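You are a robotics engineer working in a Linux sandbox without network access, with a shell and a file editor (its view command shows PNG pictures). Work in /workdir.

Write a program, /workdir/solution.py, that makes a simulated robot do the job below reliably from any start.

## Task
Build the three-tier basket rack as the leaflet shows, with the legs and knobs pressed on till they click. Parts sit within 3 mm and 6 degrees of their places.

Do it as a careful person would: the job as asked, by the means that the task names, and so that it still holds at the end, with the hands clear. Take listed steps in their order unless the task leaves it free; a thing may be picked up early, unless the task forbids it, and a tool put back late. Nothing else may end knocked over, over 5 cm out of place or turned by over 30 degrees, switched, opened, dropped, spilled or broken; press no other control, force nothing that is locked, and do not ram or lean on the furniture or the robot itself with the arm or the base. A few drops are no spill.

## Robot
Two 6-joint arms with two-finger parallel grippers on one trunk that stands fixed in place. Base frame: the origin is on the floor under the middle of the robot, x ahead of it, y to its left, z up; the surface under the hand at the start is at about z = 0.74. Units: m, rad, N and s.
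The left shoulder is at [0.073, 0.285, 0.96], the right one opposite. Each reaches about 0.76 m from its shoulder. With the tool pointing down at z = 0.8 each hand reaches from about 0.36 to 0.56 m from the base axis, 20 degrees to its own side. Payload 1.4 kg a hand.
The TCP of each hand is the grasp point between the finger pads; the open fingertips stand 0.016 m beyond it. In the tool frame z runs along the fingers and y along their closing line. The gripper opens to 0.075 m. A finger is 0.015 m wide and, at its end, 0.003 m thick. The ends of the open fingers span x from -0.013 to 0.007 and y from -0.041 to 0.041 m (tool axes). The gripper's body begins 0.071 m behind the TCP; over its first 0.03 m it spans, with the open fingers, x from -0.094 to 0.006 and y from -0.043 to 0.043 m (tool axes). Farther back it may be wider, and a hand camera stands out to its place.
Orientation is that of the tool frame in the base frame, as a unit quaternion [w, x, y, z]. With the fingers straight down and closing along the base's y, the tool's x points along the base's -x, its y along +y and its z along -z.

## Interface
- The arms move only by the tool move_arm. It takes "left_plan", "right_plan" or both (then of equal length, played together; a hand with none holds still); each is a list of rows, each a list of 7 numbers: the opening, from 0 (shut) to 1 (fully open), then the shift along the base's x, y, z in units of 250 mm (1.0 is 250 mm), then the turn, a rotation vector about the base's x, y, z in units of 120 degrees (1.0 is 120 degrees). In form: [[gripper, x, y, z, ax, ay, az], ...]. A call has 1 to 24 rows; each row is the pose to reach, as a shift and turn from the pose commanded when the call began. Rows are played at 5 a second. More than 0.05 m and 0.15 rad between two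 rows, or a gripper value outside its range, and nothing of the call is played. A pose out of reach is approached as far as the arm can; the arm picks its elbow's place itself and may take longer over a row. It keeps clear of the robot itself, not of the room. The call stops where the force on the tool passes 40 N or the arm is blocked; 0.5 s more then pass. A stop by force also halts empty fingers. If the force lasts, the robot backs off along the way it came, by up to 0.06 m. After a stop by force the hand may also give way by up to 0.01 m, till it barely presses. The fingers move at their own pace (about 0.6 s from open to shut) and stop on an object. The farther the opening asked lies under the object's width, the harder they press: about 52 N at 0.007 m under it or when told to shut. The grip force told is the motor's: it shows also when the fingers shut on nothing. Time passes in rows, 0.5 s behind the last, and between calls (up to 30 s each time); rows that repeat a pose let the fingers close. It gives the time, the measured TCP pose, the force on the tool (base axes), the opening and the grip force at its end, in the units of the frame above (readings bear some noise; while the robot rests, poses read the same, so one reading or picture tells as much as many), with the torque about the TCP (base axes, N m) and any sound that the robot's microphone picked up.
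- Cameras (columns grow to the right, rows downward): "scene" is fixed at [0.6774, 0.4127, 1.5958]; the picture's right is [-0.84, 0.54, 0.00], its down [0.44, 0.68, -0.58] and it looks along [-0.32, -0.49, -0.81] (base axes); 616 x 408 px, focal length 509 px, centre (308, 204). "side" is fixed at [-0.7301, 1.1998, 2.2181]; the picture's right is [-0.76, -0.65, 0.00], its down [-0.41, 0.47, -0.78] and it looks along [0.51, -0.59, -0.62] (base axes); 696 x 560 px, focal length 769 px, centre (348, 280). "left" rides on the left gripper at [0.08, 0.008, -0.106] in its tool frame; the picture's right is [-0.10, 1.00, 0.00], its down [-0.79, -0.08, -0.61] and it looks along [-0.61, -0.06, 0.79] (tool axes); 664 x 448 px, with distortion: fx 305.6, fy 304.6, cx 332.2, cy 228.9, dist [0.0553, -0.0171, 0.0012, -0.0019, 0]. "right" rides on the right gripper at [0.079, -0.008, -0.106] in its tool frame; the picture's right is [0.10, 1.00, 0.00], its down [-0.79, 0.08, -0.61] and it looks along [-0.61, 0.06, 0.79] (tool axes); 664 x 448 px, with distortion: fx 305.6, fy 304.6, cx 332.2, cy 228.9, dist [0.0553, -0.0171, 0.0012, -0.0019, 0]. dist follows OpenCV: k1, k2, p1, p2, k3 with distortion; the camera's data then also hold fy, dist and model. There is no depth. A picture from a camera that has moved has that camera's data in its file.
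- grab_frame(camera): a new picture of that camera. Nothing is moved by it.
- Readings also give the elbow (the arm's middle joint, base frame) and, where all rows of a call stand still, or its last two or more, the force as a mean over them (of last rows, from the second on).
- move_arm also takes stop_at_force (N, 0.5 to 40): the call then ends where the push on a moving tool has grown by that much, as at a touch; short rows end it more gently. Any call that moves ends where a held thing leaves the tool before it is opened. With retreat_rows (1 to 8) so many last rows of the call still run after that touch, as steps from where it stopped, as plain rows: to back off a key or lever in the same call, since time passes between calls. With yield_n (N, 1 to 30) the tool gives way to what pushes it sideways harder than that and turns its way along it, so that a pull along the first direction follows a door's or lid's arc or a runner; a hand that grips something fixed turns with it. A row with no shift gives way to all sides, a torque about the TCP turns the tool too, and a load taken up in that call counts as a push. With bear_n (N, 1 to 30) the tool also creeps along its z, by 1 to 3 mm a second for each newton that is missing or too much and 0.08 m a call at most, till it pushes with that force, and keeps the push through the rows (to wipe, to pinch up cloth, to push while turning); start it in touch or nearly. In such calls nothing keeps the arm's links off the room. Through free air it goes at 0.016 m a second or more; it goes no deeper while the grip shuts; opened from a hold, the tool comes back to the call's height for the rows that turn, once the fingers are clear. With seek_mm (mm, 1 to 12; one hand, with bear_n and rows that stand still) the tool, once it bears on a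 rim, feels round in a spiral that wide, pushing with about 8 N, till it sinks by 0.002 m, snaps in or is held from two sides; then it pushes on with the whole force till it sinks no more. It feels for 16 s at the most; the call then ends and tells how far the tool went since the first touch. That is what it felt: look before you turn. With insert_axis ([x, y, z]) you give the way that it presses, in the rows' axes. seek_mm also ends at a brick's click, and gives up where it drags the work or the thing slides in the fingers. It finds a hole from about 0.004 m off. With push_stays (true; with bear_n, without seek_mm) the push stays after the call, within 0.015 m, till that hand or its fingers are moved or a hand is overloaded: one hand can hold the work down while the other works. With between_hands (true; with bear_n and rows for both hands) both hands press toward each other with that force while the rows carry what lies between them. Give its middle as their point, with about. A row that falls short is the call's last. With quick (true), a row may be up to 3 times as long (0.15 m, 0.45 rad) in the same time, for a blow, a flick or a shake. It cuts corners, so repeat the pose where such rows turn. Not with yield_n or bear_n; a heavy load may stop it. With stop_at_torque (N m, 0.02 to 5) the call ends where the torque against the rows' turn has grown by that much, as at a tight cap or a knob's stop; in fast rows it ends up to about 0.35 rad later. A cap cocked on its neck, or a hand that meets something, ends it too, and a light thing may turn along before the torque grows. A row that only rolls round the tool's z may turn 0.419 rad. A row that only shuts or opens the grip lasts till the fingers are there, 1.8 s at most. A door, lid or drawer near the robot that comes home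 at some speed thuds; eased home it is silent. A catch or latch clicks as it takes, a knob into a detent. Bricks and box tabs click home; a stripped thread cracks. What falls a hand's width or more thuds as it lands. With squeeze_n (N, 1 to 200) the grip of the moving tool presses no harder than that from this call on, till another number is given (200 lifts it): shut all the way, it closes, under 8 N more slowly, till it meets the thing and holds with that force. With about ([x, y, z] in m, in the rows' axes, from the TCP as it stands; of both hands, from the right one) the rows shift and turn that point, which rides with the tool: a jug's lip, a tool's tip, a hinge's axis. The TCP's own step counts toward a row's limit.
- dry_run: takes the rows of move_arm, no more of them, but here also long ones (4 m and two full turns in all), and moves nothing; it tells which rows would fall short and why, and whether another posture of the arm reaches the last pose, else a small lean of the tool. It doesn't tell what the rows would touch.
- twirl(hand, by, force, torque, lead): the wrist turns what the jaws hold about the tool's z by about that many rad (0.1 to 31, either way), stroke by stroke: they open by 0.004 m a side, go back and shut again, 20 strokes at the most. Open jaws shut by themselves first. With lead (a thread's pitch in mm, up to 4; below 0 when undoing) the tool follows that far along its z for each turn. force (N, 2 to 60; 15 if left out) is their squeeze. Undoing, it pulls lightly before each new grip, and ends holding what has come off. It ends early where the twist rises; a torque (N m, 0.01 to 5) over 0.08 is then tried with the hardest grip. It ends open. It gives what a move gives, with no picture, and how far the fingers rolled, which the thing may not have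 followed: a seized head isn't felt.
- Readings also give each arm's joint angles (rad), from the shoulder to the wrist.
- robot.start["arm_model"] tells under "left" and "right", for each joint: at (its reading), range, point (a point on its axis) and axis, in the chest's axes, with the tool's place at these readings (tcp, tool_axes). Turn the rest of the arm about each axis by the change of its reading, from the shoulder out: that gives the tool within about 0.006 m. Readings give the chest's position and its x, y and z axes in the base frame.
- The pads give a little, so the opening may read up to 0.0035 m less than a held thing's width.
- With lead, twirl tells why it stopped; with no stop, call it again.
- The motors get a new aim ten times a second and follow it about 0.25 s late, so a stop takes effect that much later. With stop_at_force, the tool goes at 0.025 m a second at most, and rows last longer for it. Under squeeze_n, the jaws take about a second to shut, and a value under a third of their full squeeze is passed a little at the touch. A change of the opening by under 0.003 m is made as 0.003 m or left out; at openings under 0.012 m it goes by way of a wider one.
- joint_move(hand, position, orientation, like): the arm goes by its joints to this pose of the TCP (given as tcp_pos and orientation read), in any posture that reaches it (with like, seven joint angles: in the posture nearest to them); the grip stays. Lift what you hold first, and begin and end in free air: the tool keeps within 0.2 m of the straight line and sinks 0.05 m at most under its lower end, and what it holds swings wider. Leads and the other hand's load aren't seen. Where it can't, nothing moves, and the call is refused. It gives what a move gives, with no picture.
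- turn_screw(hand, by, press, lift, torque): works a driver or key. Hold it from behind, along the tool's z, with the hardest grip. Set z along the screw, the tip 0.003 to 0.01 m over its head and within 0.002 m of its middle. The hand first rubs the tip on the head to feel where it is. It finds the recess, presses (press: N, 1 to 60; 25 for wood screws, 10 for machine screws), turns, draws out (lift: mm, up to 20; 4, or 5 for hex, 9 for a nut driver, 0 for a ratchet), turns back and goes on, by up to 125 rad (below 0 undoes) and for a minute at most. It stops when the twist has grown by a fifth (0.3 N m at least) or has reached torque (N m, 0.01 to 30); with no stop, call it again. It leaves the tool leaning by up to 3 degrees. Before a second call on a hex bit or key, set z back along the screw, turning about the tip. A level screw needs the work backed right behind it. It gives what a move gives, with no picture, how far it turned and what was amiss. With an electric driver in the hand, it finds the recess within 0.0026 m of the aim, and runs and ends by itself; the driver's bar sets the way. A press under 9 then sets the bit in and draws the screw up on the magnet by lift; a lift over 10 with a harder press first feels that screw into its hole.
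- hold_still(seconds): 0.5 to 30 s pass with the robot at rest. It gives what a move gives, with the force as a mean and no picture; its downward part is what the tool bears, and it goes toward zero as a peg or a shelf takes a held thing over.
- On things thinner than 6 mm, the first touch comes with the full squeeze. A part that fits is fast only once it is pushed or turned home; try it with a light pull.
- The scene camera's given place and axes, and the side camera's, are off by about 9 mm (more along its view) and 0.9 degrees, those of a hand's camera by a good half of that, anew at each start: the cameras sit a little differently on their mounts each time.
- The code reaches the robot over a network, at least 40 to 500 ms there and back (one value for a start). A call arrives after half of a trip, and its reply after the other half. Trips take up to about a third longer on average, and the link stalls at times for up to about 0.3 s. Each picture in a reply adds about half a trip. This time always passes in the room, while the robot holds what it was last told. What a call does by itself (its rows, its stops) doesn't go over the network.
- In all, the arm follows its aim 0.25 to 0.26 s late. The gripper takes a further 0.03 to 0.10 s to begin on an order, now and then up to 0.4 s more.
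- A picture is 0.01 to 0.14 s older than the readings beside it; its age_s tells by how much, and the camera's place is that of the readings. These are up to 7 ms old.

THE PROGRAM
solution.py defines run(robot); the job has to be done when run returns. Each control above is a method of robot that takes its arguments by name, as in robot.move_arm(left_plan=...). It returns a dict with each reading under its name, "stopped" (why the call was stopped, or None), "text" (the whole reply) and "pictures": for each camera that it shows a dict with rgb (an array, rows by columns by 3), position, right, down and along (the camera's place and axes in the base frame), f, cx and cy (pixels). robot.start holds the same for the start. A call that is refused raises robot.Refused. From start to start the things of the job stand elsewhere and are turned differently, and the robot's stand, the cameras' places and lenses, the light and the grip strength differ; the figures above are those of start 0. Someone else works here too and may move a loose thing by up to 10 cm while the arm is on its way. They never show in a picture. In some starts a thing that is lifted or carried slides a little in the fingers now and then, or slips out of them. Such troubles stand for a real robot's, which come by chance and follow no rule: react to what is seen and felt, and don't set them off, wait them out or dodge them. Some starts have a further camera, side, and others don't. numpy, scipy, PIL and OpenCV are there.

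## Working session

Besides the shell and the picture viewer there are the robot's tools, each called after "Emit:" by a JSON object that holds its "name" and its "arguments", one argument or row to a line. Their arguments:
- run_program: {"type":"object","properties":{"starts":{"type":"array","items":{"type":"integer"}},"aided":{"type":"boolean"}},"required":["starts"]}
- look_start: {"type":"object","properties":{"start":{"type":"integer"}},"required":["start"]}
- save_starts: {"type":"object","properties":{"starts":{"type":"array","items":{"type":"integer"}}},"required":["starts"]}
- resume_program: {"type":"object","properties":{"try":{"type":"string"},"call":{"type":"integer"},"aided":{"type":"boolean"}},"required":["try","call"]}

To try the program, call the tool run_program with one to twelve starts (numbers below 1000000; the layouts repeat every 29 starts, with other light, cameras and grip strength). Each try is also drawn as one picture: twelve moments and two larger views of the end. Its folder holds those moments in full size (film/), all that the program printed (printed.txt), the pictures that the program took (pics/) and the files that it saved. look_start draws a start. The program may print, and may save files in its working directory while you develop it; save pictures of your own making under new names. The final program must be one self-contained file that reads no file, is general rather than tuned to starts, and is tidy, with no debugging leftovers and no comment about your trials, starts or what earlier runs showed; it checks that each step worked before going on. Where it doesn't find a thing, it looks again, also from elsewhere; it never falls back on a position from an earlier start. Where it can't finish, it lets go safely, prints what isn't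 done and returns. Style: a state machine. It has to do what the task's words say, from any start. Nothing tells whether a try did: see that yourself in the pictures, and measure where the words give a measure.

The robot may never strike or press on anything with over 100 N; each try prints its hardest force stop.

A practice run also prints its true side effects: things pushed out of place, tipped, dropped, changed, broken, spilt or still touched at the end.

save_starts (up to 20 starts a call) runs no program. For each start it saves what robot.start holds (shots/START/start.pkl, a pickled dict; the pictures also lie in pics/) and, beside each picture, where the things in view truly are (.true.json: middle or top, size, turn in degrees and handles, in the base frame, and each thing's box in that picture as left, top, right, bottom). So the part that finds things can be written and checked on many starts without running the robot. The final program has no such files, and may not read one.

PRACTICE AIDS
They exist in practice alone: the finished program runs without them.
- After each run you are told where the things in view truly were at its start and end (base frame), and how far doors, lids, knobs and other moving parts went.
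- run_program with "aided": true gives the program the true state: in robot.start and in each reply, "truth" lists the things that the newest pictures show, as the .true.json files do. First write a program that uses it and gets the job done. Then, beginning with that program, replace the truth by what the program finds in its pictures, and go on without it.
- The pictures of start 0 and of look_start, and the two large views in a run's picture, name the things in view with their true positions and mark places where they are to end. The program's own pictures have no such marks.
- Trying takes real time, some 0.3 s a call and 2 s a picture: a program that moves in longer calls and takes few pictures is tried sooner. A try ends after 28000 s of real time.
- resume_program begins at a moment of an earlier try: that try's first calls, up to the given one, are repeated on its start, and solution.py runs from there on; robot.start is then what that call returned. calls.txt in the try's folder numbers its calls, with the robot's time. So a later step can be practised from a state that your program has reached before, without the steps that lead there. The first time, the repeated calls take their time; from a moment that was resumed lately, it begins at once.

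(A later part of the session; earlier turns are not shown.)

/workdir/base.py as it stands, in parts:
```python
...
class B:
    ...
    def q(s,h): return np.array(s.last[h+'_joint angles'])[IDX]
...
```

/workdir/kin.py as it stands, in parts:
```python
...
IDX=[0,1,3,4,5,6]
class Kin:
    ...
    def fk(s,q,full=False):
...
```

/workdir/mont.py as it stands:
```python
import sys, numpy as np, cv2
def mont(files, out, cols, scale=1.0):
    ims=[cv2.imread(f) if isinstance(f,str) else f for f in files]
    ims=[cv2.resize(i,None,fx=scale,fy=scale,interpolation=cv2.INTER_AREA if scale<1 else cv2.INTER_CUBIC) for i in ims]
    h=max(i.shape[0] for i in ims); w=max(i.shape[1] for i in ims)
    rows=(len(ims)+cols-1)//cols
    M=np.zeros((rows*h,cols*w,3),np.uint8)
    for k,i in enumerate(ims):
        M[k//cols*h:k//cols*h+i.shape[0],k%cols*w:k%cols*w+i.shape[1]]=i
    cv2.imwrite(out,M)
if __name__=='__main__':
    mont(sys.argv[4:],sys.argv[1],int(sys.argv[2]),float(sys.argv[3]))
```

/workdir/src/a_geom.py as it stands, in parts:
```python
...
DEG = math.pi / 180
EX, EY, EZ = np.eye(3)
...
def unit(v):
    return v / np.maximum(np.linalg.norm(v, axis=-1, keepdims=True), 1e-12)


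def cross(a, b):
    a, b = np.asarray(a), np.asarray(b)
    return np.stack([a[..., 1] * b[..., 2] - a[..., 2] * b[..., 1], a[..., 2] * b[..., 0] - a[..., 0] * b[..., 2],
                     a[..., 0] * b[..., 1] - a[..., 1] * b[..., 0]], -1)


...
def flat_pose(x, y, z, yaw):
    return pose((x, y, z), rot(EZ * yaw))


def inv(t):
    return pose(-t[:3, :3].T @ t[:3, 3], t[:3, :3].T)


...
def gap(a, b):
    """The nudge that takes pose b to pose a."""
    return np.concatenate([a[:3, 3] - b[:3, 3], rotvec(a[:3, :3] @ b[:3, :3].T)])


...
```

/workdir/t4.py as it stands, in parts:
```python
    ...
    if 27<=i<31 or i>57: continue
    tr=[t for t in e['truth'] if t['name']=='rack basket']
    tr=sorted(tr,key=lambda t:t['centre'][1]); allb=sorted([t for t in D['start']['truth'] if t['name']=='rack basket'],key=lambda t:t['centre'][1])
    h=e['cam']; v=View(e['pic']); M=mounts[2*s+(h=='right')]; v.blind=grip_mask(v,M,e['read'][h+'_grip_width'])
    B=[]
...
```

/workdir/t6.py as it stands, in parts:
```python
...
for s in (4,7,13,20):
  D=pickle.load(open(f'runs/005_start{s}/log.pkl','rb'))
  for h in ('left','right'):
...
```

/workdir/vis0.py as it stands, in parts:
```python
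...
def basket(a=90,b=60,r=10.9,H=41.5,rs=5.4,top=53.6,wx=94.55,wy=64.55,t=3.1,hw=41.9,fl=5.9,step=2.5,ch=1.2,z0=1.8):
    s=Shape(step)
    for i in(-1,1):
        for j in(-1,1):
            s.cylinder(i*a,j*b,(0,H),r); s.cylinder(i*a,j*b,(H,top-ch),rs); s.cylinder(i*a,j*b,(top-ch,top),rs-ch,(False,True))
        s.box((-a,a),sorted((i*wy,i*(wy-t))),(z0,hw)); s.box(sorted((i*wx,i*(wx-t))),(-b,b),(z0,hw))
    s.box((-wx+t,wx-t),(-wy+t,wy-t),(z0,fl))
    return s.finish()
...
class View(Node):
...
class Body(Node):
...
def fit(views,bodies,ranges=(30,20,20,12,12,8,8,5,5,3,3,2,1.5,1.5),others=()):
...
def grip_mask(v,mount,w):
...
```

```bash
cd /workdir; cut -c1-230 runs/007_start0/log.txt | sed 's/qc \[[^]]*\] //' | head -90; ls runs/007_start0
```

```text
right to t 1.4 q-qc mrad [ 6.9 17.9  1.1 -0.4  5.7  6. ] dp [ 0.4  0.9 -4.1] None [2.8, 0.2, -0.3]
left to t 3.3 q-qc mrad [ 3.2 -8.2 -4.9 20.4  5.1  4.8] dp [-3.   1.   5.3] None [-6.9, 4.4, 0.2]
left above t 4.6 q-qc mrad [  3.2  -9.4 -10.6  12.4   7.1   6.8] dp [ 1.6 -2.1  6.5] None [0.3, -0.7, 2.4]
left press0 t 6.1 q-qc mrad [  3.2 -14.3  -2.1  10.8   7.1   6.8] dp [ 0.4 -1.   6.6] None [-0.2, -1.1, 1.7]
left press0 t 7.6 q-qc mrad [  3.2 -16.1  -2.9  10.3   5.1   6.8] dp [ 1.2 -1.6  7.4] None [-0.1, 1.0, 1.5]
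left press0 t 9.2 q-qc mrad [  3.2 -12.3  -6.4  14.    5.1   6.8] dp [ 1.  -1.4  6.7] None [-0.7, -0.7, 0.6]
left press0 t 10.6 q-qc mrad [  3.2 -19.7  -8.3  18.3   5.1   6.8] dp [ 1.8 -1.9  9.9] None [-0.5, -0.1, 4.6]
left press0 t 12.2 q-qc mrad [  3.2 -30.5 -10.6  32.4   5.1   6.8] dp [ 1.8 -1.9 15.4] None [-0.8, 0.0, 7.0]
left press0 t 13.6 q-qc mrad [  3.2 -43.6 -12.3  47.3   5.1   6.8] dp [ 1.9 -1.9 20.8] None [-2.1, 1.4, 7.6]
left press0 t 15.2 q-qc mrad [  3.2 -55.  -13.4  61.7   5.1   6.8] dp [ 1.8 -1.9 26.4] None [-3.5, 1.0, 10.0]
left press0 t 16.8 q-qc mrad [  3.2 -73.3 -13.9  78.6   5.1   6.8] dp [ 1.9 -1.9 34. ] None [-4.7, 1.6, 13.6]
left press0 t 18.3 q-qc mrad [  5.2 -89.9 -20.2 106.4   5.1   6.8] dp [ 1.8 -2.1 43.4] None [-5.5, 2.8, 17.4]
left press0 t 19.9 q-qc mrad [   3.2 -109.3  -27.8  137.4    5.1    4.8] dp [ 2.  -2.2 52.7] None [-5.8, 2.2, 20.7]
left up t 21.7 q-qc mrad [ 5.2 15.4  2.5 -9.6  5.1  2.8] dp [-0.8 -0.6 -7.3] None [2.8, -1.9, -2.2]
left jm t 22.9 q-qc mrad [ 1.2 18.8  9.  -9.5  5.1  2.8] dp [-1.4  1.3 -9.9] None [0.3, -0.3, -3.1]
left above t 24.1 q-qc mrad [  3.2 -16.4  -7.6  10.4   5.1   4.8] dp [ 1.8 -1.3  8.1] None [-1.2, 0.4, 1.9]
left stop t 27.9 q-qc mrad [  3.2 -52.5 -20.   68.9   7.1   4.8] dp [ 1.4 -1.7 26.9] stopped in row 8 (left hand): the force on the tool changed by as much as was asked; the commanded
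left hold t 29.8 q-qc mrad [  3.2 -52.5 -20.   68.9   7.1   4.8] dp [ 1.5 -1.7 26.9] None [0.2, -0.7, 0.3]
left bear t 32.7 q-qc mrad [  3.2 -47.5 -18.1  57.    7.1   4.8] dp [ 2.4 -2.4 23.9] None [-6.7, 2.3, 13.8]
left hold t 34.6 q-qc mrad [  3.2 -47.5 -18.1  57.    7.1   4.8] dp [ 2.4 -2.5 23.9] None [-6.5, 3.1, 13.8]
left bear25 t 39.5 q-qc mrad [  5.2 -19.5 -58.1  90.    7.1   6.8] dp [ 2.7 -2.8 21.5] None [-6.1, 3.6, 28.7]
left hold t 41.5 q-qc mrad [  5.2 -19.5 -58.1  91.    7.1   4.8] dp [ 2.7 -2.8 21.5] None [-6.5, 3.5, 28.3]
left up t 42.8 q-qc mrad [   5.2  108.    24.7 -129.4    5.1    4.8] dp [  2.   -2.8 -52.7] None [7.8, -4.5, -1.5]
left jm t 44.0 q-qc mrad [ -0.8  -2.2  13.1 -18.5   3.1   0.8] dp [ 1.4 -0.2 -2.6] None [-0.8, 0.2, -1.0]
left to t 45.7 q-qc mrad [  0.3  17.3 -10.2  12.3  -5.1   4.2] dp [-1.3 -0.1 -4. ] None [6.5, -4.0, -0.7]
left above t 47.0 q-qc mrad [  0.3 -13.6  -2.8  10.8  -5.1   5.2] dp [ 0.1 -1.5  5.6] None [-0.5, 1.0, 3.1]
left press25 t 48.5 q-qc mrad [  2.3 -17.   -3.3  16.7  -5.1   5.2] dp [-1.  -1.3  5.8] None [-0.6, 1.5, 3.1]
left press25 t 50.0 q-qc mrad [  2.3 -17.3  -1.3  15.1  -5.1   5.2] dp [-0.3 -1.6  6.3] None [0.7, -0.2, 2.7]
left press25 t 51.6 q-qc mrad [  2.3 -22.3  -3.2  19.9  -3.1   5.2] dp [ 0.5 -1.9  7.9] None [-0.8, -0.4, 3.9]
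left press25 t 53.1 q-qc mrad [  2.3 -37.5  -5.5  37.5  -3.1   5.2] dp [ 0.1 -2.2 13.2] None [-2.5, 2.2, 9.0]
left press25 t 54.6 q-qc mrad [  2.3 -53.1  -7.3  54.8  -3.1   5.2] dp [ 0.1 -2.2 18.8] None [-4.6, 3.7, 12.2]
left press25 t 56.1 q-qc mrad [  2.3 -69.9  -8.6  71.9  -3.1   5.2] dp [ 0.3 -1.9 24.3] None [-7.8, 5.3, 17.7]
left press25 t 57.6 q-qc mrad [  2.3 -86.   -9.3  90.8  -3.1   5.2] dp [ 0.2 -2.1 29.8] None [-10.7, 6.1, 21.2]
left press25 t 59.1 q-qc mrad [   2.3 -108.7  -10.3  115.4   -3.1    5.2] dp [ 0.4 -1.9 37. ] None [-11.4, 7.5, 27.6]
left up t 60.8 q-qc mrad [ 0.3 19.1  1.  -9.6 -3.1  4.2] dp [-0.7 -1.  -6.9] None [-0.4, 1.2, -2.1]
left jm t 61.9 q-qc mrad [ -0.7  15.3  10.8 -11.7  -5.1   2.2] dp [-1.6  0.7 -7.9] None [-2.3, 2.3, -2.4]
left above t 63.2 q-qc mrad [  4.3 -11.6  -9.8  13.8  -3.1   5.2] dp [ 1.1 -3.   6.2] None [-2.3, 1.9, 2.3]
left stop t 66.6 q-qc mrad [  2.3 -83.  -19.1  97.5  -3.1   5.2] dp [ 1.3 -3.2 30.2] stopped in row 7 (left hand): the force on the tool changed by as much as was asked; the com
left hold t 68.5 q-qc mrad [  2.3 -83.  -19.1  95.5  -3.1   5.2] dp [ 1.3 -3.2 30.2] None [0.7, 1.0, -0.3]
left bear t 71.4 q-qc mrad [  2.3 -78.  -17.1  90.5  -3.1   7.2] dp [ 1.3 -2.9 28.3] None [-6.0, 4.0, 17.6]
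left hold t 73.3 q-qc mrad [  2.3 -76.  -17.1  90.5  -3.1   7.2] dp [ 1.3 -2.9 28.3] None [-7.4, 3.9, 17.2]
left bear25 t 78.2 q-qc mrad [  4.3 -73.  -17.1  86.5  -1.1   7.2] dp [ 1.5 -3.1 26.9] None [-11.5, 7.5, 29.4]
left hold t 80.1 q-qc mrad [  4.3 -73.  -19.1  86.5  -1.1   7.2] dp [ 1.5 -3.1 26.9] None [-13.1, 7.6, 30.2]
left up t 81.5 q-qc mrad [  4.3  53.5  16.5 -50.6  -1.1   5.2] dp [ -3.7  -0.3 -22. ] None [-0.2, 0.3, -2.7]
left jm t 82.7 q-qc mrad [ -2.7   5.3   8.8 -17.7  -3.1   2.2] dp [ 0.7  0.  -3.5] None [-0.4, 0.4, -2.1]
left to t 84.2 q-qc mrad [-0.4 12.  -8.  15.1 -5.1  6.7] dp [-1.5  0.3 -3.6] None [3.8, -1.7, -0.2]
left above t 85.5 q-qc mrad [ -0.4  -8.7 -12.9  15.6  -5.1   8.7] dp [ 2.1 -2.8  5.2] None [0.7, 0.3, 2.3]
left press40 t 87.0 q-qc mrad [  0.6 -13.5  -3.5  16.   -5.1   8.7] dp [ 0.2 -1.5  4.4] None [-0.1, 0.9, 1.0]
left press40 t 88.5 q-qc mrad [ -0.4 -11.   -5.2  17.2  -5.1   8.7] dp [ 0.3 -1.2  3.2] None [0.0, 0.7, 3.4]
left press40 t 90.0 q-qc mrad [ -2.4 -30.2  -5.9  37.1  -5.1   8.7] dp [ 0.5 -0.6  8.7] None [-4.2, 1.6, 9.0]
left press40 t 91.6 q-qc mrad [ -0.4 -50.7  -4.   54.8  -4.1   6.7] dp [ 0.3 -0.8 13.9] None [-6.2, 4.3, 16.4]
left press40 t 93.0 q-qc mrad [  0.6 -71.5  -3.6  75.1  -4.1   8.7] dp [ 0.  -1.2 19.2] None [-9.9, 6.2, 22.4]
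left press40 t 94.5 q-qc mrad [ -0.4 -92.5  -2.5  93.1  -4.1   6.7] dp [ 0.2 -0.9 24.7] None [-12.9, 7.2, 29.5]
left up t 96.0 q-qc mrad [-0.4  6.9  6.1 -7.  -5.1  5.7] dp [-1.6  0.3 -3.9] None [0.1, 1.0, -2.4]
left jm t 97.2 q-qc mrad [-2.4 12.   8.9 -9.9 -7.1  5.7] dp [-2.1  0.9 -6.7] None [0.0, 1.2, -3.4]
left above t 98.5 q-qc mrad [  2.6 -10.7 -10.9  17.6  -4.1   6.7] dp [ 1.3 -2.8  4.7] None [0.5, 0.1, 1.6]
left stop t 101.6 q-qc mrad [  -0.4 -114.    -5.5  111.5   -4.1    6.7] dp [ 1.9 -2.4 31.7] stopped in row 7 (left hand): the force on the tool changed by as much as was asked; 
left hold t 103.5 q-qc mrad [   0.6 -114.    -5.5  111.5   -2.1    6.7] dp [ 1.7 -2.6 31.7] None [-0.4, -0.7, -1.1]
left bear t 106.3 q-qc mrad [   0.6 -107.    -5.5  104.5   -2.1    6.7] dp [ 1.8 -2.3 29.8] None [-8.3, 4.0, 19.3]
left hold t 108.2 q-qc mrad [   0.6 -107.    -5.5  104.5   -2.1    6.7] dp [ 1.8 -2.3 29.8] None [-8.7, 5.9, 19.4]
left bear25 t 113.2 q-qc mrad [   2.6 -103.    -1.5   95.5    1.9    6.7] dp [ 1.7 -2.4 28.5] None [-14.0, 8.5, 30.3]
left hold t 115.1 q-qc mrad [   2.6 -103.    -1.5   95.5    1.9    6.7] dp [ 1.7 -2.3 28.5] None [-14.7, 8.0, 29.5]
left up t 116.3 q-qc mrad [ 0.6  6.9  5.7  0.5 -0.1  5.7] dp [-3.5  1.5 -4.8] None [1.0, 0.1, -3.4]
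left jm t 117.6 q-qc mrad [-0.4  9.   4.9 -7.9 -2.1  3.7] dp [-1.1  0.9 -4.5] None [-1.1, -0.1, -2.6]
left to t 119.1 q-qc mrad [ -2.8 -17.8  17.6 -11.6  -3.3  -8.1] dp [-0.3  1.4  2.6] None [-6.9, 5.5, -1.4]
left fine t 120.2 q-qc mrad [ -0.8 -15.8  15.6 -11.6  -3.3  -6.1] dp [-0.2  1.1  2.7] None [-3.8, 3.8, -1.8]
left fine t 121.3 q-qc mrad [ -1.8 -15.8  10.6 -13.6  -6.3  -2.1] dp [ 0.9 -0.4  4. ] None [-1.3, 2.2, 0.1]
left fine t 122.4 q-qc mrad [ -3.8 -15.8   5.6  -9.6  -6.3  -7.1] dp [ 1.5 -0.5  5.2] None [-3.7, 2.7, -0.7]
left fine t 123.5 q-qc mrad [ -4.8 -14.8   0.6  -9.6  -8.3  -5.1] dp [ 3.1 -0.5  6.2] None [1.1, -0.3, 0.9]
left fine t 124.8 q-qc mrad [ -4.8 -14.8   0.6 -10.6 -13.3  -7.1] dp [ 2.8 -1.5  6.4] None [-2.2, 2.3, 0.0]
left fine t 125.9 q-qc mrad [ -2.8 -17.8   2.6 -13.6  -7.3  -7.1] dp [ 3.1 -1.6  6.5] None [-2.3, 2.4, 0.3]
left fine t 127.0 q-qc mrad [ -4.8 -19.8  -0.4 -11.6 -10.3  -1.1] dp [ 3.9 -1.8  8.1] None [-1.4, 1.0, 1.6]
left fine t 128.2 q-qc mrad [ -2.8 -12.8  -5.4  -8.6  -7.3  -4.1] dp [ 3.3 -2.   6.2] None [-1.7, -0.1, 0.0]
left fine t 129.3 q-qc mrad [ -5.8 -15.8  -1.4  -7.6 -10.3  -2.1] dp [ 3.2 -1.4  6.7] None [3.6, -1.6, 1.7]
left fine t 130.4 q-qc mrad [ -0.8 -10.8   3.6  -2.6  -5.3   0.9] dp [ 0.  -0.4  2.9] None [-2.5, 2.0, 0.1]
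left fine t 131.5 q-qc mrad [ 2.2 -5.7  1.5  2.4 -2.3  5.9] dp [-1.2 -0.4  1.4] None [-0.7, 1.4, -0.5]
left fine t 132.6 q-qc mrad [ 4.2 -0.8  4.6  7.4  2.7  5.9] dp [-3.4  1.3 -1.3] None [-1.7, 0.2, -1.4]
left fine t 133.7 q-qc mrad [ 4.2  4.2  9.6 10.4  4.7  8.9] dp [-4.8  2.4 -4.4] None [-0.6, 0.6, -0.2]
left fine t 134.7 q-qc mrad [ 2.2  9.2  9.6 10.4  5.7  2.9] dp [-4.5  3.1 -6.9] None [-5.7, 2.7, -2.2]
left fine t 135.9 q-qc mrad [ 5.2 14.2  3.6 11.4  9.7  1.9] dp [-4.   2.  -6.8] None [-0.1, -0.5, -0.9]
left fine t 136.9 q-qc mrad [ 8.2 17.2  7.6 11.4 14.7  7.9] dp [-5.   2.1 -9.7] None [0.2, -1.9, -1.1]
left fine t 138.0 q-qc mrad [ 3.2 17.2  3.6 11.4  6.7  2.9] dp [-4.   2.4 -8.7] None [4.8, -3.2, 0.0]
left fine t 139.2 q-qc mrad [ 4.2 22.2  4.6 16.4  8.7  7.9] dp [ -5.1   3.3 -11.3] None [0.4, -1.2, -2.8]
left fine t 140.3 q-qc mrad [ 4.2 20.2 -0.4 17.4  8.7  3.9] dp [-4.1  2.7 -9.6] None [4.5, -4.2, -0.8]
left fine t 141.5 q-qc mrad [ 5.2 18.2  2.6 12.4  9.7  1.9] dp [-3.8  1.6 -8.9] None [3.2, -2.6, 0.3]
left fine t 142.6 q-qc mrad [ 7.2 20.2  4.6 17.4 14.7  6.9] dp [ -5.1   2.7 -11.1] None [-3.6, 1.9, -3.0]
left fine t 143.7 q-qc mrad [ 3.2 21.2  5.6 16.4  5.7  4.9] dp [ -5.2   2.9 -11.7] None [0.3, -1.2, -2.1]
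left fine t 144.7 q-qc mrad [ 6.2 16.2  7.6  8.4  7.7  4.9] dp [-4.1  0.6 -9.7] None [6.4, -3.7, 0.8]
left fine t 145.9 q-qc mrad [ 6.2 15.2  8.6  7.4  8.7  4.9] dp [ -4.5   0.9 -10.5] None [3.7, -3.2, -1.1]
left fine t 147.1 q-qc mrad [ 4.2 19.2  8.6  9.4  8.7  7.9] dp [ -4.5   2.  -11.9] None [-0.3, -0.4, -2.3]
calls.txt
film
film.png
log.txt
pics
printed.txt
solution.py
```

```bash
cd /workdir; cat > t7.py <<'E'
from kin import *
import re
np.set_printoptions(precision=3,suppress=True,linewidth=170)
st=pickle.load(open('shots/0/start.pkl','rb')); k=Kin(st,'left')
for l in open('runs/007_start0/log.txt'):
    if 'press' not in l and 'bear' not in l and 'stop ' not in l: continue
    a=[np.array(re.split('[ ,]+',x.strip()),float) for x in re.findall(r'\[([^]]*)\]',l)]
    qc,e,dp,F=a; q=qc+e/1000
    p,R,P,A=k.fk(q,True); tip=p+R@[-0.001,0,0.015]; Jt=np.cross(A,tip-P).T
    n=np.linalg.svd(Jt[:,1:4])[2][-1]; n/=n[2]
    Ft=np.linalg.lstsq(Jt[:,:3].T,80*e[:3]/1000,rcond=None)[0]
    print(l.split()[1],q[1:4],'tip',tip*1000,'n',n,'k4 %.1f'%(-80*(n[0]*e[1]+n[1]*e[2])/e[3]),F,Ft)
E
python3 t7.py
```

```text
press0 [0.89  1.391 0.855] tip [406.545  83.698 756.386] n [ 0.585 -1.013  1.   ] k4 46.2 [-0.2 -1.1  1.7] [-1.485  0.188  3.656]
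press0 [0.902 1.395 0.836] tip [407.109  82.919 750.206] n [ 0.577 -1.009  1.   ] k4 49.4 [-0.1  1.   1.5] [-1.474  0.184  4.033]
press0 [0.918 1.395 0.824] tip [406.818  83.1   743.483] n [ 0.571 -1.006  1.   ] k4 3.3 [-0.7 -0.7  0.6] [-0.152 -0.643  2.411]
press0 [0.923 1.396 0.813] tip [407.96   82.389 740.902] n [ 0.566 -1.004  1.   ] k4 12.3 [-0.5 -0.1  4.6] [-0.52  -0.41   4.162]
press0 [0.925 1.396 0.812] tip [407.804  82.486 740.081] n [ 0.566 -1.004  1.   ] k4 16.3 [-0.8  0.   7. ] [-1.167 -0.006  6.807]
press0 [0.925 1.396 0.812] tip [407.804  82.486 740.081] n [ 0.566 -1.004  1.   ] k4 20.8 [-2.1  1.4  7.6] [-2.223  0.654 10.193]
press0 [0.927 1.396 0.812] tip [407.43   82.719 739.301] n [ 0.566 -1.004  1.   ] k4 22.9 [-3.5  1.  10. ] [-3.213  1.272 13.209]
press0 [0.927 1.396 0.81 ] tip [407.864  82.449 739.219] n [ 0.565 -1.003  1.   ] k4 27.9 [-4.7  1.6 13.6] [-5.153  2.486 18.236]
press0 [0.934 1.389 0.815] tip [407.281  81.846 737.943] n [ 0.566 -1.006  1.   ] k4 23.0 [-5.5  2.8 17.4] [-5.612  2.327 21.838]
press0 [0.939 1.379 0.824] tip [408.077  82.417 738.151] n [ 0.569 -1.01   1.   ] k4 19.9 [-5.8  2.2 20.7] [-5.692  2.822 25.976]
stop [0.925 1.389 0.824] tip [407.681  83.092 741.831] n [ 0.57  -1.008  1.   ] k4 11.4 [ 0.3 -0.2  0.4] [-1.338  0.098 11.436]
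bear [0.93  1.391 0.812] tip [408.711  82.45  739.024] n [ 0.565 -1.005  1.   ] k4 12.1 [-6.7  2.3 13.8] [-1.234  0.036 10.318]
bear25 [0.958 1.351 0.845] tip [408.6    81.448 736.597] n [ 0.576 -1.022  1.   ] k4 -42.8 [-6.1  3.6 28.7] [11.629 -8.482 -4.207]
press25 [0.571 2.005 0.126] tip [410.772  79.213 758.177] n [ 0.285 -0.724  1.   ] k4 11.8 [-0.6  1.5  3.1] [-1.969  0.715  4.494]
press25 [0.59  2.011 0.101] tip [410.579  79.335 750.93 ] n [ 0.271 -0.714  1.   ] k4 19.9 [ 0.7 -0.2  2.7] [-2.414  0.994  4.873]
press25 [0.602 2.012 0.086] tip [411.43   79.228 746.999] n [ 0.262 -0.708  1.   ] k4 14.4 [-0.8 -0.4  3.9] [-2.659  1.146  6.057]
press25 [0.604 2.012 0.084] tip [411.49  79.19 746.35] n [ 0.261 -0.708  1.   ] k4 12.6 [-2.5  2.2  9. ] [-4.272  2.159 10.167]
press25 [0.606 2.012 0.082] tip [411.55   79.152 745.7  ] n [ 0.26  -0.707  1.   ] k4 12.6 [-4.6  3.7 12.2] [-6.046  3.274 14.465]
press25 [0.607 2.012 0.08 ] tip [411.79   79.001 745.446] n [ 0.259 -0.706  1.   ] k4 13.4 [-7.8  5.3 17.7] [-8.108  4.569 19.178]
press25 [0.609 2.012 0.08 ] tip [411.426  79.23  744.655] n [ 0.259 -0.706  1.   ] k4 13.8 [-10.7   6.1  21.2] [-10.172   5.865  23.805]
press25 [0.611 2.011 0.08 ] tip [411.427  79.23  744.109] n [ 0.259 -0.706  1.   ] k4 14.4 [-11.4   7.5  27.6] [-13.091   7.698  30.3  ]
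stop [0.606 2.002 0.093] tip [412.872  78.32  747.384] n [ 0.265 -0.711  1.   ] k4 6.9 [-0.2  0.   0.3] [-7.623  4.266 21.405]
bear [0.611 2.004 0.086] tip [412.674  78.343 745.4  ] n [ 0.261 -0.709  1.   ] k4 7.3 [-6.   4.  17.6] [-7.304  4.068 20.247]
bear25 [0.616 2.004 0.082] tip [412.356  77.988 743.698] n [ 0.259 -0.707  1.   ] k4 6.3 [-11.5   7.5  29.4] [-6.747  3.274 18.789]
press40 [ 0.501  2.295 -0.353] tip [413.783  78.092 758.336] n [ 0.03  -0.529  1.   ] k4 -7.2 [-0.1  0.9  1. ] [-1.366  0.721  3.496]
press40 [ 0.529  2.295 -0.379] tip [414.046  78.42  750.609] n [ 0.015 -0.518  1.   ] k4 -11.7 [0.  0.7 3.4] [-0.44   0.366  2.511]
press40 [ 0.532  2.295 -0.382] tip [414.523  79.108 749.809] n [ 0.014 -0.517  1.   ] k4 -5.7 [-4.2  1.6  9. ] [-2.973  2.393  8.075]
press40 [ 0.534  2.297 -0.387] tip [414.066  78.724 749.142] n [ 0.011 -0.515  1.   ] k4 -2.2 [-6.2  4.3 16.4] [-6.679  4.263 14.401]
press40 [ 0.536  2.297 -0.389] tip [413.823  78.282 748.61 ] n [ 0.01  -0.514  1.   ] k4 -1.2 [-9.9  6.2 22.4] [-9.972  6.111 20.6  ]
press40 [ 0.538  2.297 -0.393] tip [414.483  78.46  748.339] n [ 0.008 -0.512  1.   ] k4 -0.5 [-12.9   7.2  29.5] [-13.265   8.378  26.927]
stop [ 0.532  2.293 -0.389] tip [416.275  77.327 751.263] n [ 0.01  -0.514  1.   ] k4 -1.2 [ 0.6 -0.8  0.1] [-16.012  10.094  32.656]
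bear [ 0.539  2.293 -0.396] tip [416.317  77.232 749.396] n [ 0.006 -0.511  1.   ] k4 -1.7 [-8.3  4.  19.3] [-14.929   9.196  30.604]
bear25 [ 0.543  2.297 -0.405] tip [415.75   77.456 747.946] n [ 0.001 -0.507  1.   ] k4 -0.6 [-14.    8.5  30.3] [-15.348   9.014  30.049]
```

```bash
cd /workdir; cat > t8.py <<'E'
from vis0 import *
from kin import Kin
from scipy.optimize import minimize
O=pickle.load(open('armdata.pkl','rb'))
np.set_printoptions(precision=2)
k=O[0]['k']; p,R,P,A=k.fk(np.array([0,0,np.pi/2,np.pi/2,np.pi/2,0]),True); print(O[0]['h'],p*1000,R,P*1000,A,k.lim)
k=O[-1]['k']; p,R,P,A=k.fk(np.array([0,0,np.pi/2,np.pi/2,np.pi/2,0]),True); print(O[-1]['h'],p*1000,R,P*1000,A,k.lim)
def feats(o):
    q=o['q']; p,R,P,A=o['k'].fk(q,True); c=o['Tc'][:3,3]
    tw=lambda a,pt:np.r_[np.cross(a,c-pt),a]
    J=np.array([tw(a,pt) for a,pt in zip(A,P)]).T
    com=[(P[1]+P[2])/2,(P[2]+P[3])/2,(P[3]+P[4])/2,(P[4]+p)/2]; ms=[1.4,1.0,0.45,0.9]; first=[1,2,3,4]
    tau=np.array([sum(m*np.cross(x-P[i],[0,0,-9.81])@A[i] for m,x,f in zip(ms,com,[1,2,3,5]) if f>=i) for i in range(6)])
    F={}
    for i in range(6): F['off%d'%i]=J[:,i:i+1]
    F['flexbig']=(J*tau)[:,1:3]; F['flexw']=(J*tau)[:,3:]
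    F['harm']=np.c_[J*np.sin(q),J*np.cos(q)]; F['harm2']=np.c_[J*np.sin(2*q),J*np.cos(2*q)]; F['harm4']=np.c_[J*np.sin(4*q),J*np.cos(4*q)]
    F['play0']=(J*np.sign(o['dirn']))[:,:1];F['play']=(J*np.sign(o['dirn']))[:,1:]
    F['playg']=(J*np.tanh(tau/0.05))[:,3:]
    F['baser']=np.array([tw(e,P[0]) for e in np.eye(3)[:2]]).T; F['baset']=np.r_[np.eye(3),np.zeros((3,3))]
    F['toolr']=np.array([tw(e,p) for e in R.T]).T; F['toolt']=np.r_[R,np.zeros((3,3))]
    F['len']=np.array([np.r_[unit(P[i+1]-P[i]),0,0,0] for i in (1,2,3)]).T
    F['skew']=np.array([tw(v,P[i]) for i in range(1,5) for v in (unit(np.cross(A[i],P[i+1]-P[i]+[1e-4,0,2e-4])),unit(P[i+1]-P[i]+[1e-4,0,2e-4]))]).T
    return F,J,gap(o['Tc'],o['Tr']@o['M'])
G={}
for o in O: G.setdefault((o['s'],o['h']),[]).append((o,)+feats(o))
names=list(G[(7,'left')][0][1])
pre=[]
for key,g in G.items():
    X={n:np.vstack([x[1][n] for x in g]) for n in names}; y=np.concatenate([x[3] for x in g]); n=len(g)
    from scipy.linalg import block_diag
    Ks=[X[m]@X[m].T for m in names]+[block_diag(*[np.outer(x[2][:,i],x[2][:,i]) for x in g]) for i in range(6)]+[np.diag(np.tile([1,1,1,0,0,0.],n)),np.diag(np.tile([0,0,0,1,1,1.],n))]
    pre.append((key,np.array(Ks),y,X))
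names2=names+['n%d'%i for i in range(6)]+['nt','nr']
def nll(th):
    s=np.exp(2*th); f=0; g=np.zeros(len(th))
    for key,Ks,y,X in pre:
        K=np.tensordot(s,Ks,1)+1e-9*np.eye(len(y)); Ki=np.linalg.inv(K); a=Ki@y; f+=.5*y@a+.5*np.linalg.slogdet(K)[1]
        g+=s*np.tensordot(Ks,Ki-np.outer(a,a),2)
    return f,g
r=minimize(nll,np.full(len(names2),np.log(.003)),jac=True,method='L-BFGS-B',bounds=[(-11,0)]*len(names2)); s=np.exp(r.x)
print(r.fun,{n:round(float(x)*1e3,2) for n,x in zip(names2,s)})
for key,Ks,y,X in pre:
    K=np.tensordot(s*s,Ks,1)+1e-9*np.eye(len(y)); Ki=np.linalg.inv(K); a=Ki@y
    loo=np.array([np.linalg.solve(Ki[i:i+6,i:i+6],a[i:i+6]) for i in range(0,len(y),6)])
    S=[1e3]*3+[57.3]*3
    print(key,len(y)//6,'raw',np.sqrt((y.reshape(-1,6)**2).mean(0))*S,'loo',loo.std(0)*S)
    print('    ',{n:(sg*sg*X[n].T@a*1e3).round(1).tolist() for n,sg in zip(names,s) if sg>1.5e-3})
E
python3 t8.py
```

```text
right [ 280.75 -299.94 1043.92] [[-1. -0. -0.]
 [-0.  1. -0.]
 [ 0. -0. -1.]] [[  59.8  -299.9   919.3 ]
 [  79.8  -299.88  960.2 ]
 [  79.8  -299.86 1224.2 ]
 [ 324.76 -299.89 1284.24]
 [ 364.26 -299.9  1210.19]
 [ 324.8  -299.91 1174.91]] [[ 0.  0.  1.]
 [-0.  1.  0.]
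 [-0.  1.  0.]
 [-0.  1. -0.]
 [-1. -0.  0.]
 [-0. -0. -1.]] [[-2.58  3.02]
 [-1.54  2.06]
 [ 0.03  3.05]
 [-1.54  1.54]
 [ 0.03  3.11]
 [-2.06  2.06]]
left [ 280.88  300.26 1043.8 ] [[-1.  0. -0.]
 [ 0.  1.  0.]
 [ 0.  0. -1.]] [[  59.9   300.2   919.2 ]
 [  79.89  300.13  960.1 ]
 [  79.96  300.18 1224.14]
 [ 324.89  300.2  1284.1 ]
 [ 364.44  300.19 1210.04]
 [ 324.94  300.22 1174.79]] [[ 0.  0. -1.]
 [ 0.  1.  0.]
 [ 0.  1.  0.]
 [ 0.  1.  0.]
 [ 1. -0. -0.]
 [ 0. -0.  1.]] [[-2.58  3.02]
 [-1.54  2.06]
 [ 0.03  3.05]
 [-1.54  1.54]
 [ 0.03  3.11]
 [-2.06  2.06]]
-6143.734899494075 {'off0': 3.71, 'off1': 9.0, 'off2': 5.01, 'off3': 32.32, 'off4': 17.26, 'off5': 26.09, 'flexbig': 0.57, 'flexw': 7.6, 'harm': 0.04, 'harm2': 1.05, 'harm4': 0.02, 'play0': 2.14, 'play': 0.6, 'playg': 0.76, 'baser': 11.22, 'baset': 4.92, 'toolr': 1.97, 'toolt': 1.31, 'len': 0.07, 'skew': 1.1, 'n0': 0.03, 'n1': 0.02, 'n2': 0.02, 'n3': 0.04, 'n4': 2.13, 'n5': 0.18, 'nt': 1.3, 'nr': 3.01}
(4, 'right') 26 raw [8.5  8.25 7.93 4.15 2.58 2.57] loo [0.89 0.97 0.56 0.11 0.1  0.18]
     {'off0': [0.2], 'off1': [3.1], 'off2': [1.9], 'off3': [61.4], 'off4': [18.5], 'off5': [-57.7], 'flexw': [9.9, 7.9, 0.5], 'play0': [-1.9], 'baser': [-4.1, -10.1], 'baset': [15.9, 3.1, -2.6], 'toolr': [-0.9, 1.6, -0.3]}
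(4, 'left') 19 raw [7.27 3.81 3.97 0.75 1.56 1.03] loo [0.97 1.53 1.18 0.22 0.21 0.18]
     {'off0': [3.2], 'off1': [1.5], 'off2': [4.3], 'off3': [-27.3], 'off4': [20.9], 'off5': [15.7], 'flexw': [5.0, 8.8, 1.3], 'play0': [-2.5], 'baser': [0.4, -13.0], 'baset': [-5.2, -1.3, 0.6], 'toolr': [4.1, -0.5, -0.1]}
(7, 'right') 24 raw [5.06 2.71 3.46 0.9  1.26 0.38] loo [1.11 1.57 1.59 0.25 0.29 0.21]
     {'off0': [-3.1], 'off1': [11.6], 'off2': [-2.3], 'off3': [-34.9], 'off4': [-15.9], 'off5': [-0.1], 'flexw': [8.7, 6.6, -5.5], 'play0': [-2.3], 'baser': [-4.0, -11.3], 'baset': [-8.0, -1.0, 2.5], 'toolr': [-1.2, 1.8, 0.0]}
(7, 'left') 26 raw [5.39 2.35 2.31 0.99 1.05 0.43] loo [2.41 1.1  0.81 0.19 0.26 0.25]
     {'off0': [-1.3], 'off1': [13.4], 'off2': [-4.5], 'off3': [-22.5], 'off4': [-6.7], 'off5': [10.3], 'flexw': [5.5, 7.8, 6.3], 'play0': [-1.7], 'baser': [-1.3, -17.9], 'baset': [-5.7, 2.1, -1.4], 'toolr': [2.8, 1.7, -0.1]}
(13, 'right') 21 raw [2.47 3.85 2.13 1.3  0.79 0.53] loo [1.81 1.08 0.91 0.12 0.14 0.28]
     {'off0': [-7.2], 'off1': [0.5], 'off2': [-1.8], 'off3': [9.1], 'off4': [-30.6], 'off5': [2.1], 'flexw': [7.4, 6.6, -2.0], 'play0': [-1.9], 'baser': [-4.0, -8.4], 'baset': [3.0, -1.7, -3.9], 'toolr': [-2.2, 1.5, 0.0]}
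(13, 'left') 26 raw [7.05 3.98 3.81 0.56 2.14 0.5 ] loo [1.68 1.72 1.89 0.13 0.24 0.21]
     {'off0': [2.5], 'off1': [0.9], 'off2': [5.9], 'off3': [-37.5], 'off4': [14.3], 'off5': [3.0], 'flexw': [5.7, 8.9, 0.6], 'play0': [-1.5], 'baser': [1.2, -21.8], 'baset': [-6.0, -2.5, -1.9], 'toolr': [1.5, -1.3, -0.0]}
(20, 'right') 26 raw [2.73 3.19 3.44 1.58 0.68 1.3 ] loo [0.7  0.86 0.62 0.15 0.17 0.16]
     {'off0': [-2.6], 'off1': [6.1], 'off2': [2.2], 'off3': [17.5], 'off4': [2.3], 'off5': [-30.6], 'flexw': [7.4, 5.6, 2.6], 'play0': [-2.7], 'baser': [-0.5, -17.5], 'baset': [5.0, 2.7, -2.5], 'toolr': [-2.1, -0.1, -0.2]}
(20, 'left') 22 raw [2.83 2.51 3.61 0.72 0.87 0.99] loo [1.95 1.31 2.51 0.24 0.3  0.26]
     {'off0': [0.9], 'off1': [10.4], 'off2': [0.0], 'off3': [12.6], 'off4': [-11.0], 'off5': [27.5], 'flexw': [6.7, 4.1, 1.4], 'play0': [-1.6], 'baser': [-0.3, -18.1], 'baset': [4.5, 3.7, -3.1], 'toolr': [1.0, -0.1, -0.1]}
```

```bash
cd /workdir; cat > t9.py <<'E'
from vis0 import *
from kin import Kin,IDX
O=pickle.load(open('armdata.pkl','rb')); sh=basket(); out=[]
for s in (4,7,13,20):
  D=pickle.load(open(f'runs/005_start{s}/log.pkl','rb')); allb=sorted([t for t in D['start']['truth'] if t['name']=='rack basket'],key=lambda t:t['centre'][1])
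  for o in O:
    if o['s']!=s: continue
    e=D['log'][o['i']]; h=o['h']; tr=[t for t in e['truth'] if t['name']=='rack basket']; B=[]
    for t in tr:
        k=int(np.argmin([np.linalg.norm(np.subtract(t['centre'],a['centre'])) for a in allb]))
        B.append(Body(sh,('red','green','yellow')[k],flat_pose(*t['centre'][:2],0.74,t['yaw']*DEG),[1e-6]*6)); B[-1].key=(k,tuple(t['centre']))
    v=View(e['pic'],o['Tc']); v.blind=grip_mask(v,o['M'],e['read'][h+'_grip_width']); o['obs']=[]
    for b in B:
        v.T=o['Tc'].copy()
        st,_,H=fit([v],[b],(5,3,3,2,1.5,1.5,1.5),others=[x for x in B if x is not b])
        if st and st[0][1]>250 and st[0][2]>0.7: o['obs'].append((b.key,v.T.copy(),np.linalg.inv(H)[:6,:6],st[0]))
    out.append(o)
pickle.dump(out,open('armdata2.pkl','wb'))
print(sum(len(o['obs']) for o in out))
E
python3 t9.py
cat > t8.py <<'E'
from vis0 import *
from kin import Kin
from scipy.optimize import minimize
from scipy.linalg import block_diag
import sys
O=pickle.load(open('armdata2.pkl','rb'))
np.set_printoptions(precision=2)
def feats(o):
    q=o['q']; p,R,P,A=o['k'].fk(q,True); c=o['Tc'][:3,3]
    tw=lambda a,pt:np.r_[np.cross(a,c-pt),a]
    J=np.array([tw(a,pt) for a,pt in zip(A,P)]).T
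    com=[(P[1]+P[2])/2,(P[2]+P[3])/2,(P[3]+P[4])/2,(P[4]+p)/2]; ms=[1.4,1.0,0.45,0.9]
    tau=np.array([sum(m*np.cross(x-P[i],[0,0,-9.81])@A[i] for m,x,f in zip(ms,com,[1,2,3,5]) if f>=i) for i in range(6)])
    F={}
    for i in range(6): F['off%d'%i]=J[:,i:i+1]
    for i in range(3,6): F['tip%d'%i]=tw(A[i],p)[:,None]
    F['rotp']=np.array([tw(e,p) for e in np.eye(3)]).T
    F['flexbig']=(J*tau)[:,1:3]; F['flexw']=(J*tau)[:,3:]
    F['harm']=np.c_[J*np.sin(q),J*np.cos(q)]; F['harm2']=np.c_[J*np.sin(2*q),J*np.cos(2*q)]
    F['play0']=(J*np.sign(o['dirn']))[:,:1];F['play']=(J*np.sign(o['dirn']))[:,1:]
    F['playg']=(J*np.tanh(tau/0.05))[:,3:]
    F['baser']=np.array([tw(e,P[0]) for e in np.eye(3)[:2]]).T; F['baset']=np.r_[np.eye(3),np.zeros((3,3))]
    F['toolr']=np.array([tw(e,p) for e in R.T]).T; F['toolt']=np.r_[R,np.zeros((3,3))]
    F['len']=np.array([np.r_[unit(P[i+1]-P[i]),0,0,0] for i in (1,2,3)]).T
    F['skew']=np.array([tw(v,P[i]) for i in range(1,5) for v in (unit(np.cross(A[i],P[i+1]-P[i]+[1e-4,0,2e-4])),unit(P[i+1]-P[i]+[1e-4,0,2e-4]))]).T
    return F,J,tw
pre=[]
for key in [(s,h) for s in (4,7,13,20) for h in ('left','right')]:
    g=[(o,ob)+feats(o) for o in O if (o['s'],o['h'])==key for ob in o['obs']]; names=list(g[0][2]); n=len(g)
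    X={m:np.vstack([x[2][m] for x in g]) for m in names}; y=np.concatenate([gap(x[1][1],x[0]['Tr']@x[0]['M']) for x in g])
    same=np.kron([[a[0]['i']==b[0]['i'] for b in g] for a in g],np.ones((6,6))); sameb=np.kron([[a[1][0]==b[1][0] for b in g] for a in g],np.ones((6,6)))
    Jall=np.vstack([x[3] for x in g]); Xb=np.vstack([np.c_[np.eye(6)[:,:2]*.0003,x[4](EZ,np.array(x[1][0][1]))*.005] for x in g])
    Ks=[X[m]@X[m].T for m in names]+[np.outer(Jall[:,i],Jall[:,i])*same for i in range(6)]+[block_diag(*[x[1][2] for x in g])*1e6]
    pre.append((key,np.array(Ks,np.float32),y,X,Xb@Xb.T*sameb))
names2=names+['n%d'%i for i in range(6)]+['meas']
def nll(th):
    s=np.exp(2*th); f=0; g=np.zeros(len(th))
    for key,Ks,y,X,K0 in pre:
        K=sum(a*k.astype(float) for a,k in zip(s,Ks))+K0+1e-9*np.eye(len(y)); Ki=np.linalg.inv(K); a=Ki@y; f+=.5*y@a+.5*np.linalg.slogdet(K)[1]
        g+=s*np.tensordot(Ks,Ki-np.outer(a,a),2)
    return f,g
r=minimize(nll,np.full(len(names2),np.log(.003)),jac=True,method='L-BFGS-B',bounds=[(-11,-2)]*len(names2),options=dict(maxiter=60)); s=np.exp(r.x)
print(r.fun,{n:round(float(x)*1e3,2) for n,x in zip(names2,s)})
for key,Ks,y,X,K0 in pre:
    K=np.tensordot(s*s,Ks,1)+K0+1e-9*np.eye(len(y)); Ki=np.linalg.inv(K); a=Ki@y
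    loo=np.array([np.linalg.solve(Ki[i:i+6,i:i+6],a[i:i+6]) for i in range(0,len(y),6)])
    S=[1e3]*3+[57.3]*3
    print(key,len(y)//6,'loo',1.48*np.median(np.abs(loo),0)*S)
    print('    ',{n:(sg*sg*X[n].T@a*1e3).round(1).tolist() for n,sg in zip(names,s) if sg>1.5e-3})
E
time python3 t8.py
```

```text
319
-10798.331760406756 {'off0': 4.19, 'off1': 9.13, 'off2': 4.82, 'off3': 33.96, 'off4': 16.59, 'off5': 25.2, 'tip3': 1.16, 'tip4': 1.07, 'tip5': 2.23, 'rotp': 1.43, 'flexbig': 0.72, 'flexw': 6.69, 'harm': 0.2, 'harm2': 0.52, 'play0': 2.23, 'play': 0.66, 'playg': 1.12, 'baser': 10.86, 'baset': 4.75, 'toolr': 2.08, 'toolt': 1.15, 'len': 0.66, 'skew': 0.44, 'n0': 1.34, 'n1': 0.82, 'n2': 0.71, 'n3': 1.15, 'n4': 0.96, 'n5': 0.8, 'meas': 1.67}
(4, 'left') 30 loo [1.68 1.46 2.53 0.22 0.35 0.15]
     {'off0': [5.2], 'off1': [6.6], 'off2': [1.5], 'off3': [-30.5], 'off4': [18.3], 'off5': [16.9], 'tip5': [0.2], 'flexw': [4.9, 3.6, 1.7], 'play0': [-2.3], 'baser': [0.3, -12.3], 'baset': [-5.8, 0.4, 1.5], 'toolr': [2.6, -0.8, -0.1]}
(4, 'right') 52 loo [0.95 0.88 0.6  0.1  0.11 0.1 ]
     {'off0': [0.5], 'off1': [1.3], 'off2': [1.4], 'off3': [63.2], 'off4': [19.6], 'off5': [-56.1], 'tip5': [-0.5], 'flexw': [7.9, 6.3, -0.4], 'play0': [-2.5], 'baser': [-5.2, -10.6], 'baset': [16.1, 3.2, -2.6], 'toolr': [-0.5, 2.2, -0.4]}
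(7, 'left') 41 loo [1.32 1.16 0.89 0.16 0.16 0.12]
     {'off0': [-1.7], 'off1': [17.2], 'off2': [-1.9], 'off3': [-30.2], 'off4': [-7.0], 'off5': [11.0], 'tip5': [0.1], 'flexw': [5.6, 5.3, 5.1], 'play0': [-1.8], 'baser': [-0.8, -20.2], 'baset': [-5.2, 1.2, 0.7], 'toolr': [2.3, 1.2, -0.1]}
(7, 'right') 39 loo [1.33 1.44 1.38 0.19 0.23 0.1 ]
     {'off0': [-3.1], 'off1': [9.5], 'off2': [-7.5], 'off3': [-27.1], 'off4': [-19.8], 'off5': [-1.3], 'tip5': [0.0], 'flexw': [8.6, 4.8, -1.6], 'play0': [-2.2], 'baser': [-4.2, -12.3], 'baset': [-6.7, -1.8, 0.4], 'toolr': [-2.0, 2.0, 0.0]}
(13, 'left') 41 loo [0.92 1.4  1.11 0.11 0.13 0.1 ]
     {'off0': [4.0], 'off1': [5.0], 'off2': [6.5], 'off3': [-46.3], 'off4': [12.2], 'off5': [3.4], 'tip5': [-0.0], 'flexw': [6.0, 9.9, 0.3], 'play0': [-2.2], 'baser': [2.0, -19.3], 'baset': [-8.0, 0.0, 3.1], 'toolr': [0.5, -0.9, 0.0]}
(13, 'right') 25 loo [0.89 0.73 0.57 0.12 0.14 0.12]
     {'off0': [-7.2], 'off1': [2.8], 'off2': [-0.4], 'off3': [4.4], 'off4': [-27.6], 'off5': [2.1], 'tip5': [0.1], 'flexw': [5.4, 9.2, 0.2], 'play0': [-2.3], 'baser': [-2.2, -8.9], 'baset': [1.5, -1.9, -0.9], 'toolr': [-3.6, 1.7, 0.1]}
(20, 'left') 37 loo [0.88 1.51 1.68 0.17 0.19 0.18]
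     {'off0': [-1.1], 'off1': [3.2], 'off2': [-0.0], 'off3': [12.9], 'off4': [-9.9], 'off5': [22.8], 'tip5': [0.2], 'flexw': [6.3, 7.3, 5.9], 'play0': [-1.7], 'baser': [-1.5, -14.2], 'baset': [3.6, 2.2, -2.8], 'toolr': [3.2, 0.6, -0.2]}
(20, 'right') 54 loo [0.67 1.49 1.71 0.24 0.14 0.1 ]
     {'off0': [-4.3], 'off1': [7.4], 'off2': [1.7], 'off3': [16.2], 'off4': [2.9], 'off5': [-30.3], 'tip5': [-0.2], 'flexw': [5.2, 5.7, -0.5], 'play0': [-2.6], 'baser': [-1.2, -17.5], 'baset': [4.1, 2.9, -1.5], 'toolr': [-2.9, -0.1, -0.2]}
real	0m6.318s
user	0m12.279s
sys	0m0.072s
```

```bash
cd /workdir; python3 - <<'E'
import cv2
from mont import mont
def c(n,x,y,w=130,h=110): return cv2.resize(cv2.imread(f'runs/003_start0/{n}.png')[y:y+h,x:x+w],None,fx=3.4,fy=3.4,interpolation=cv2.INTER_CUBIC)
mont([c('part1',180,95),c('part1',390,95),c('part0',370,0),c('part7',520,215),c('part6',290,65),c('part4',270,90),c('part4',450,30),c('part9',360,0),c('part8',520,120)],'tmp/a.png',3)
mont([f'runs/003_start0/leg{i}.png' for i in range(3)],'tmp/b.png',2)
E
```

```text
(no output)
```

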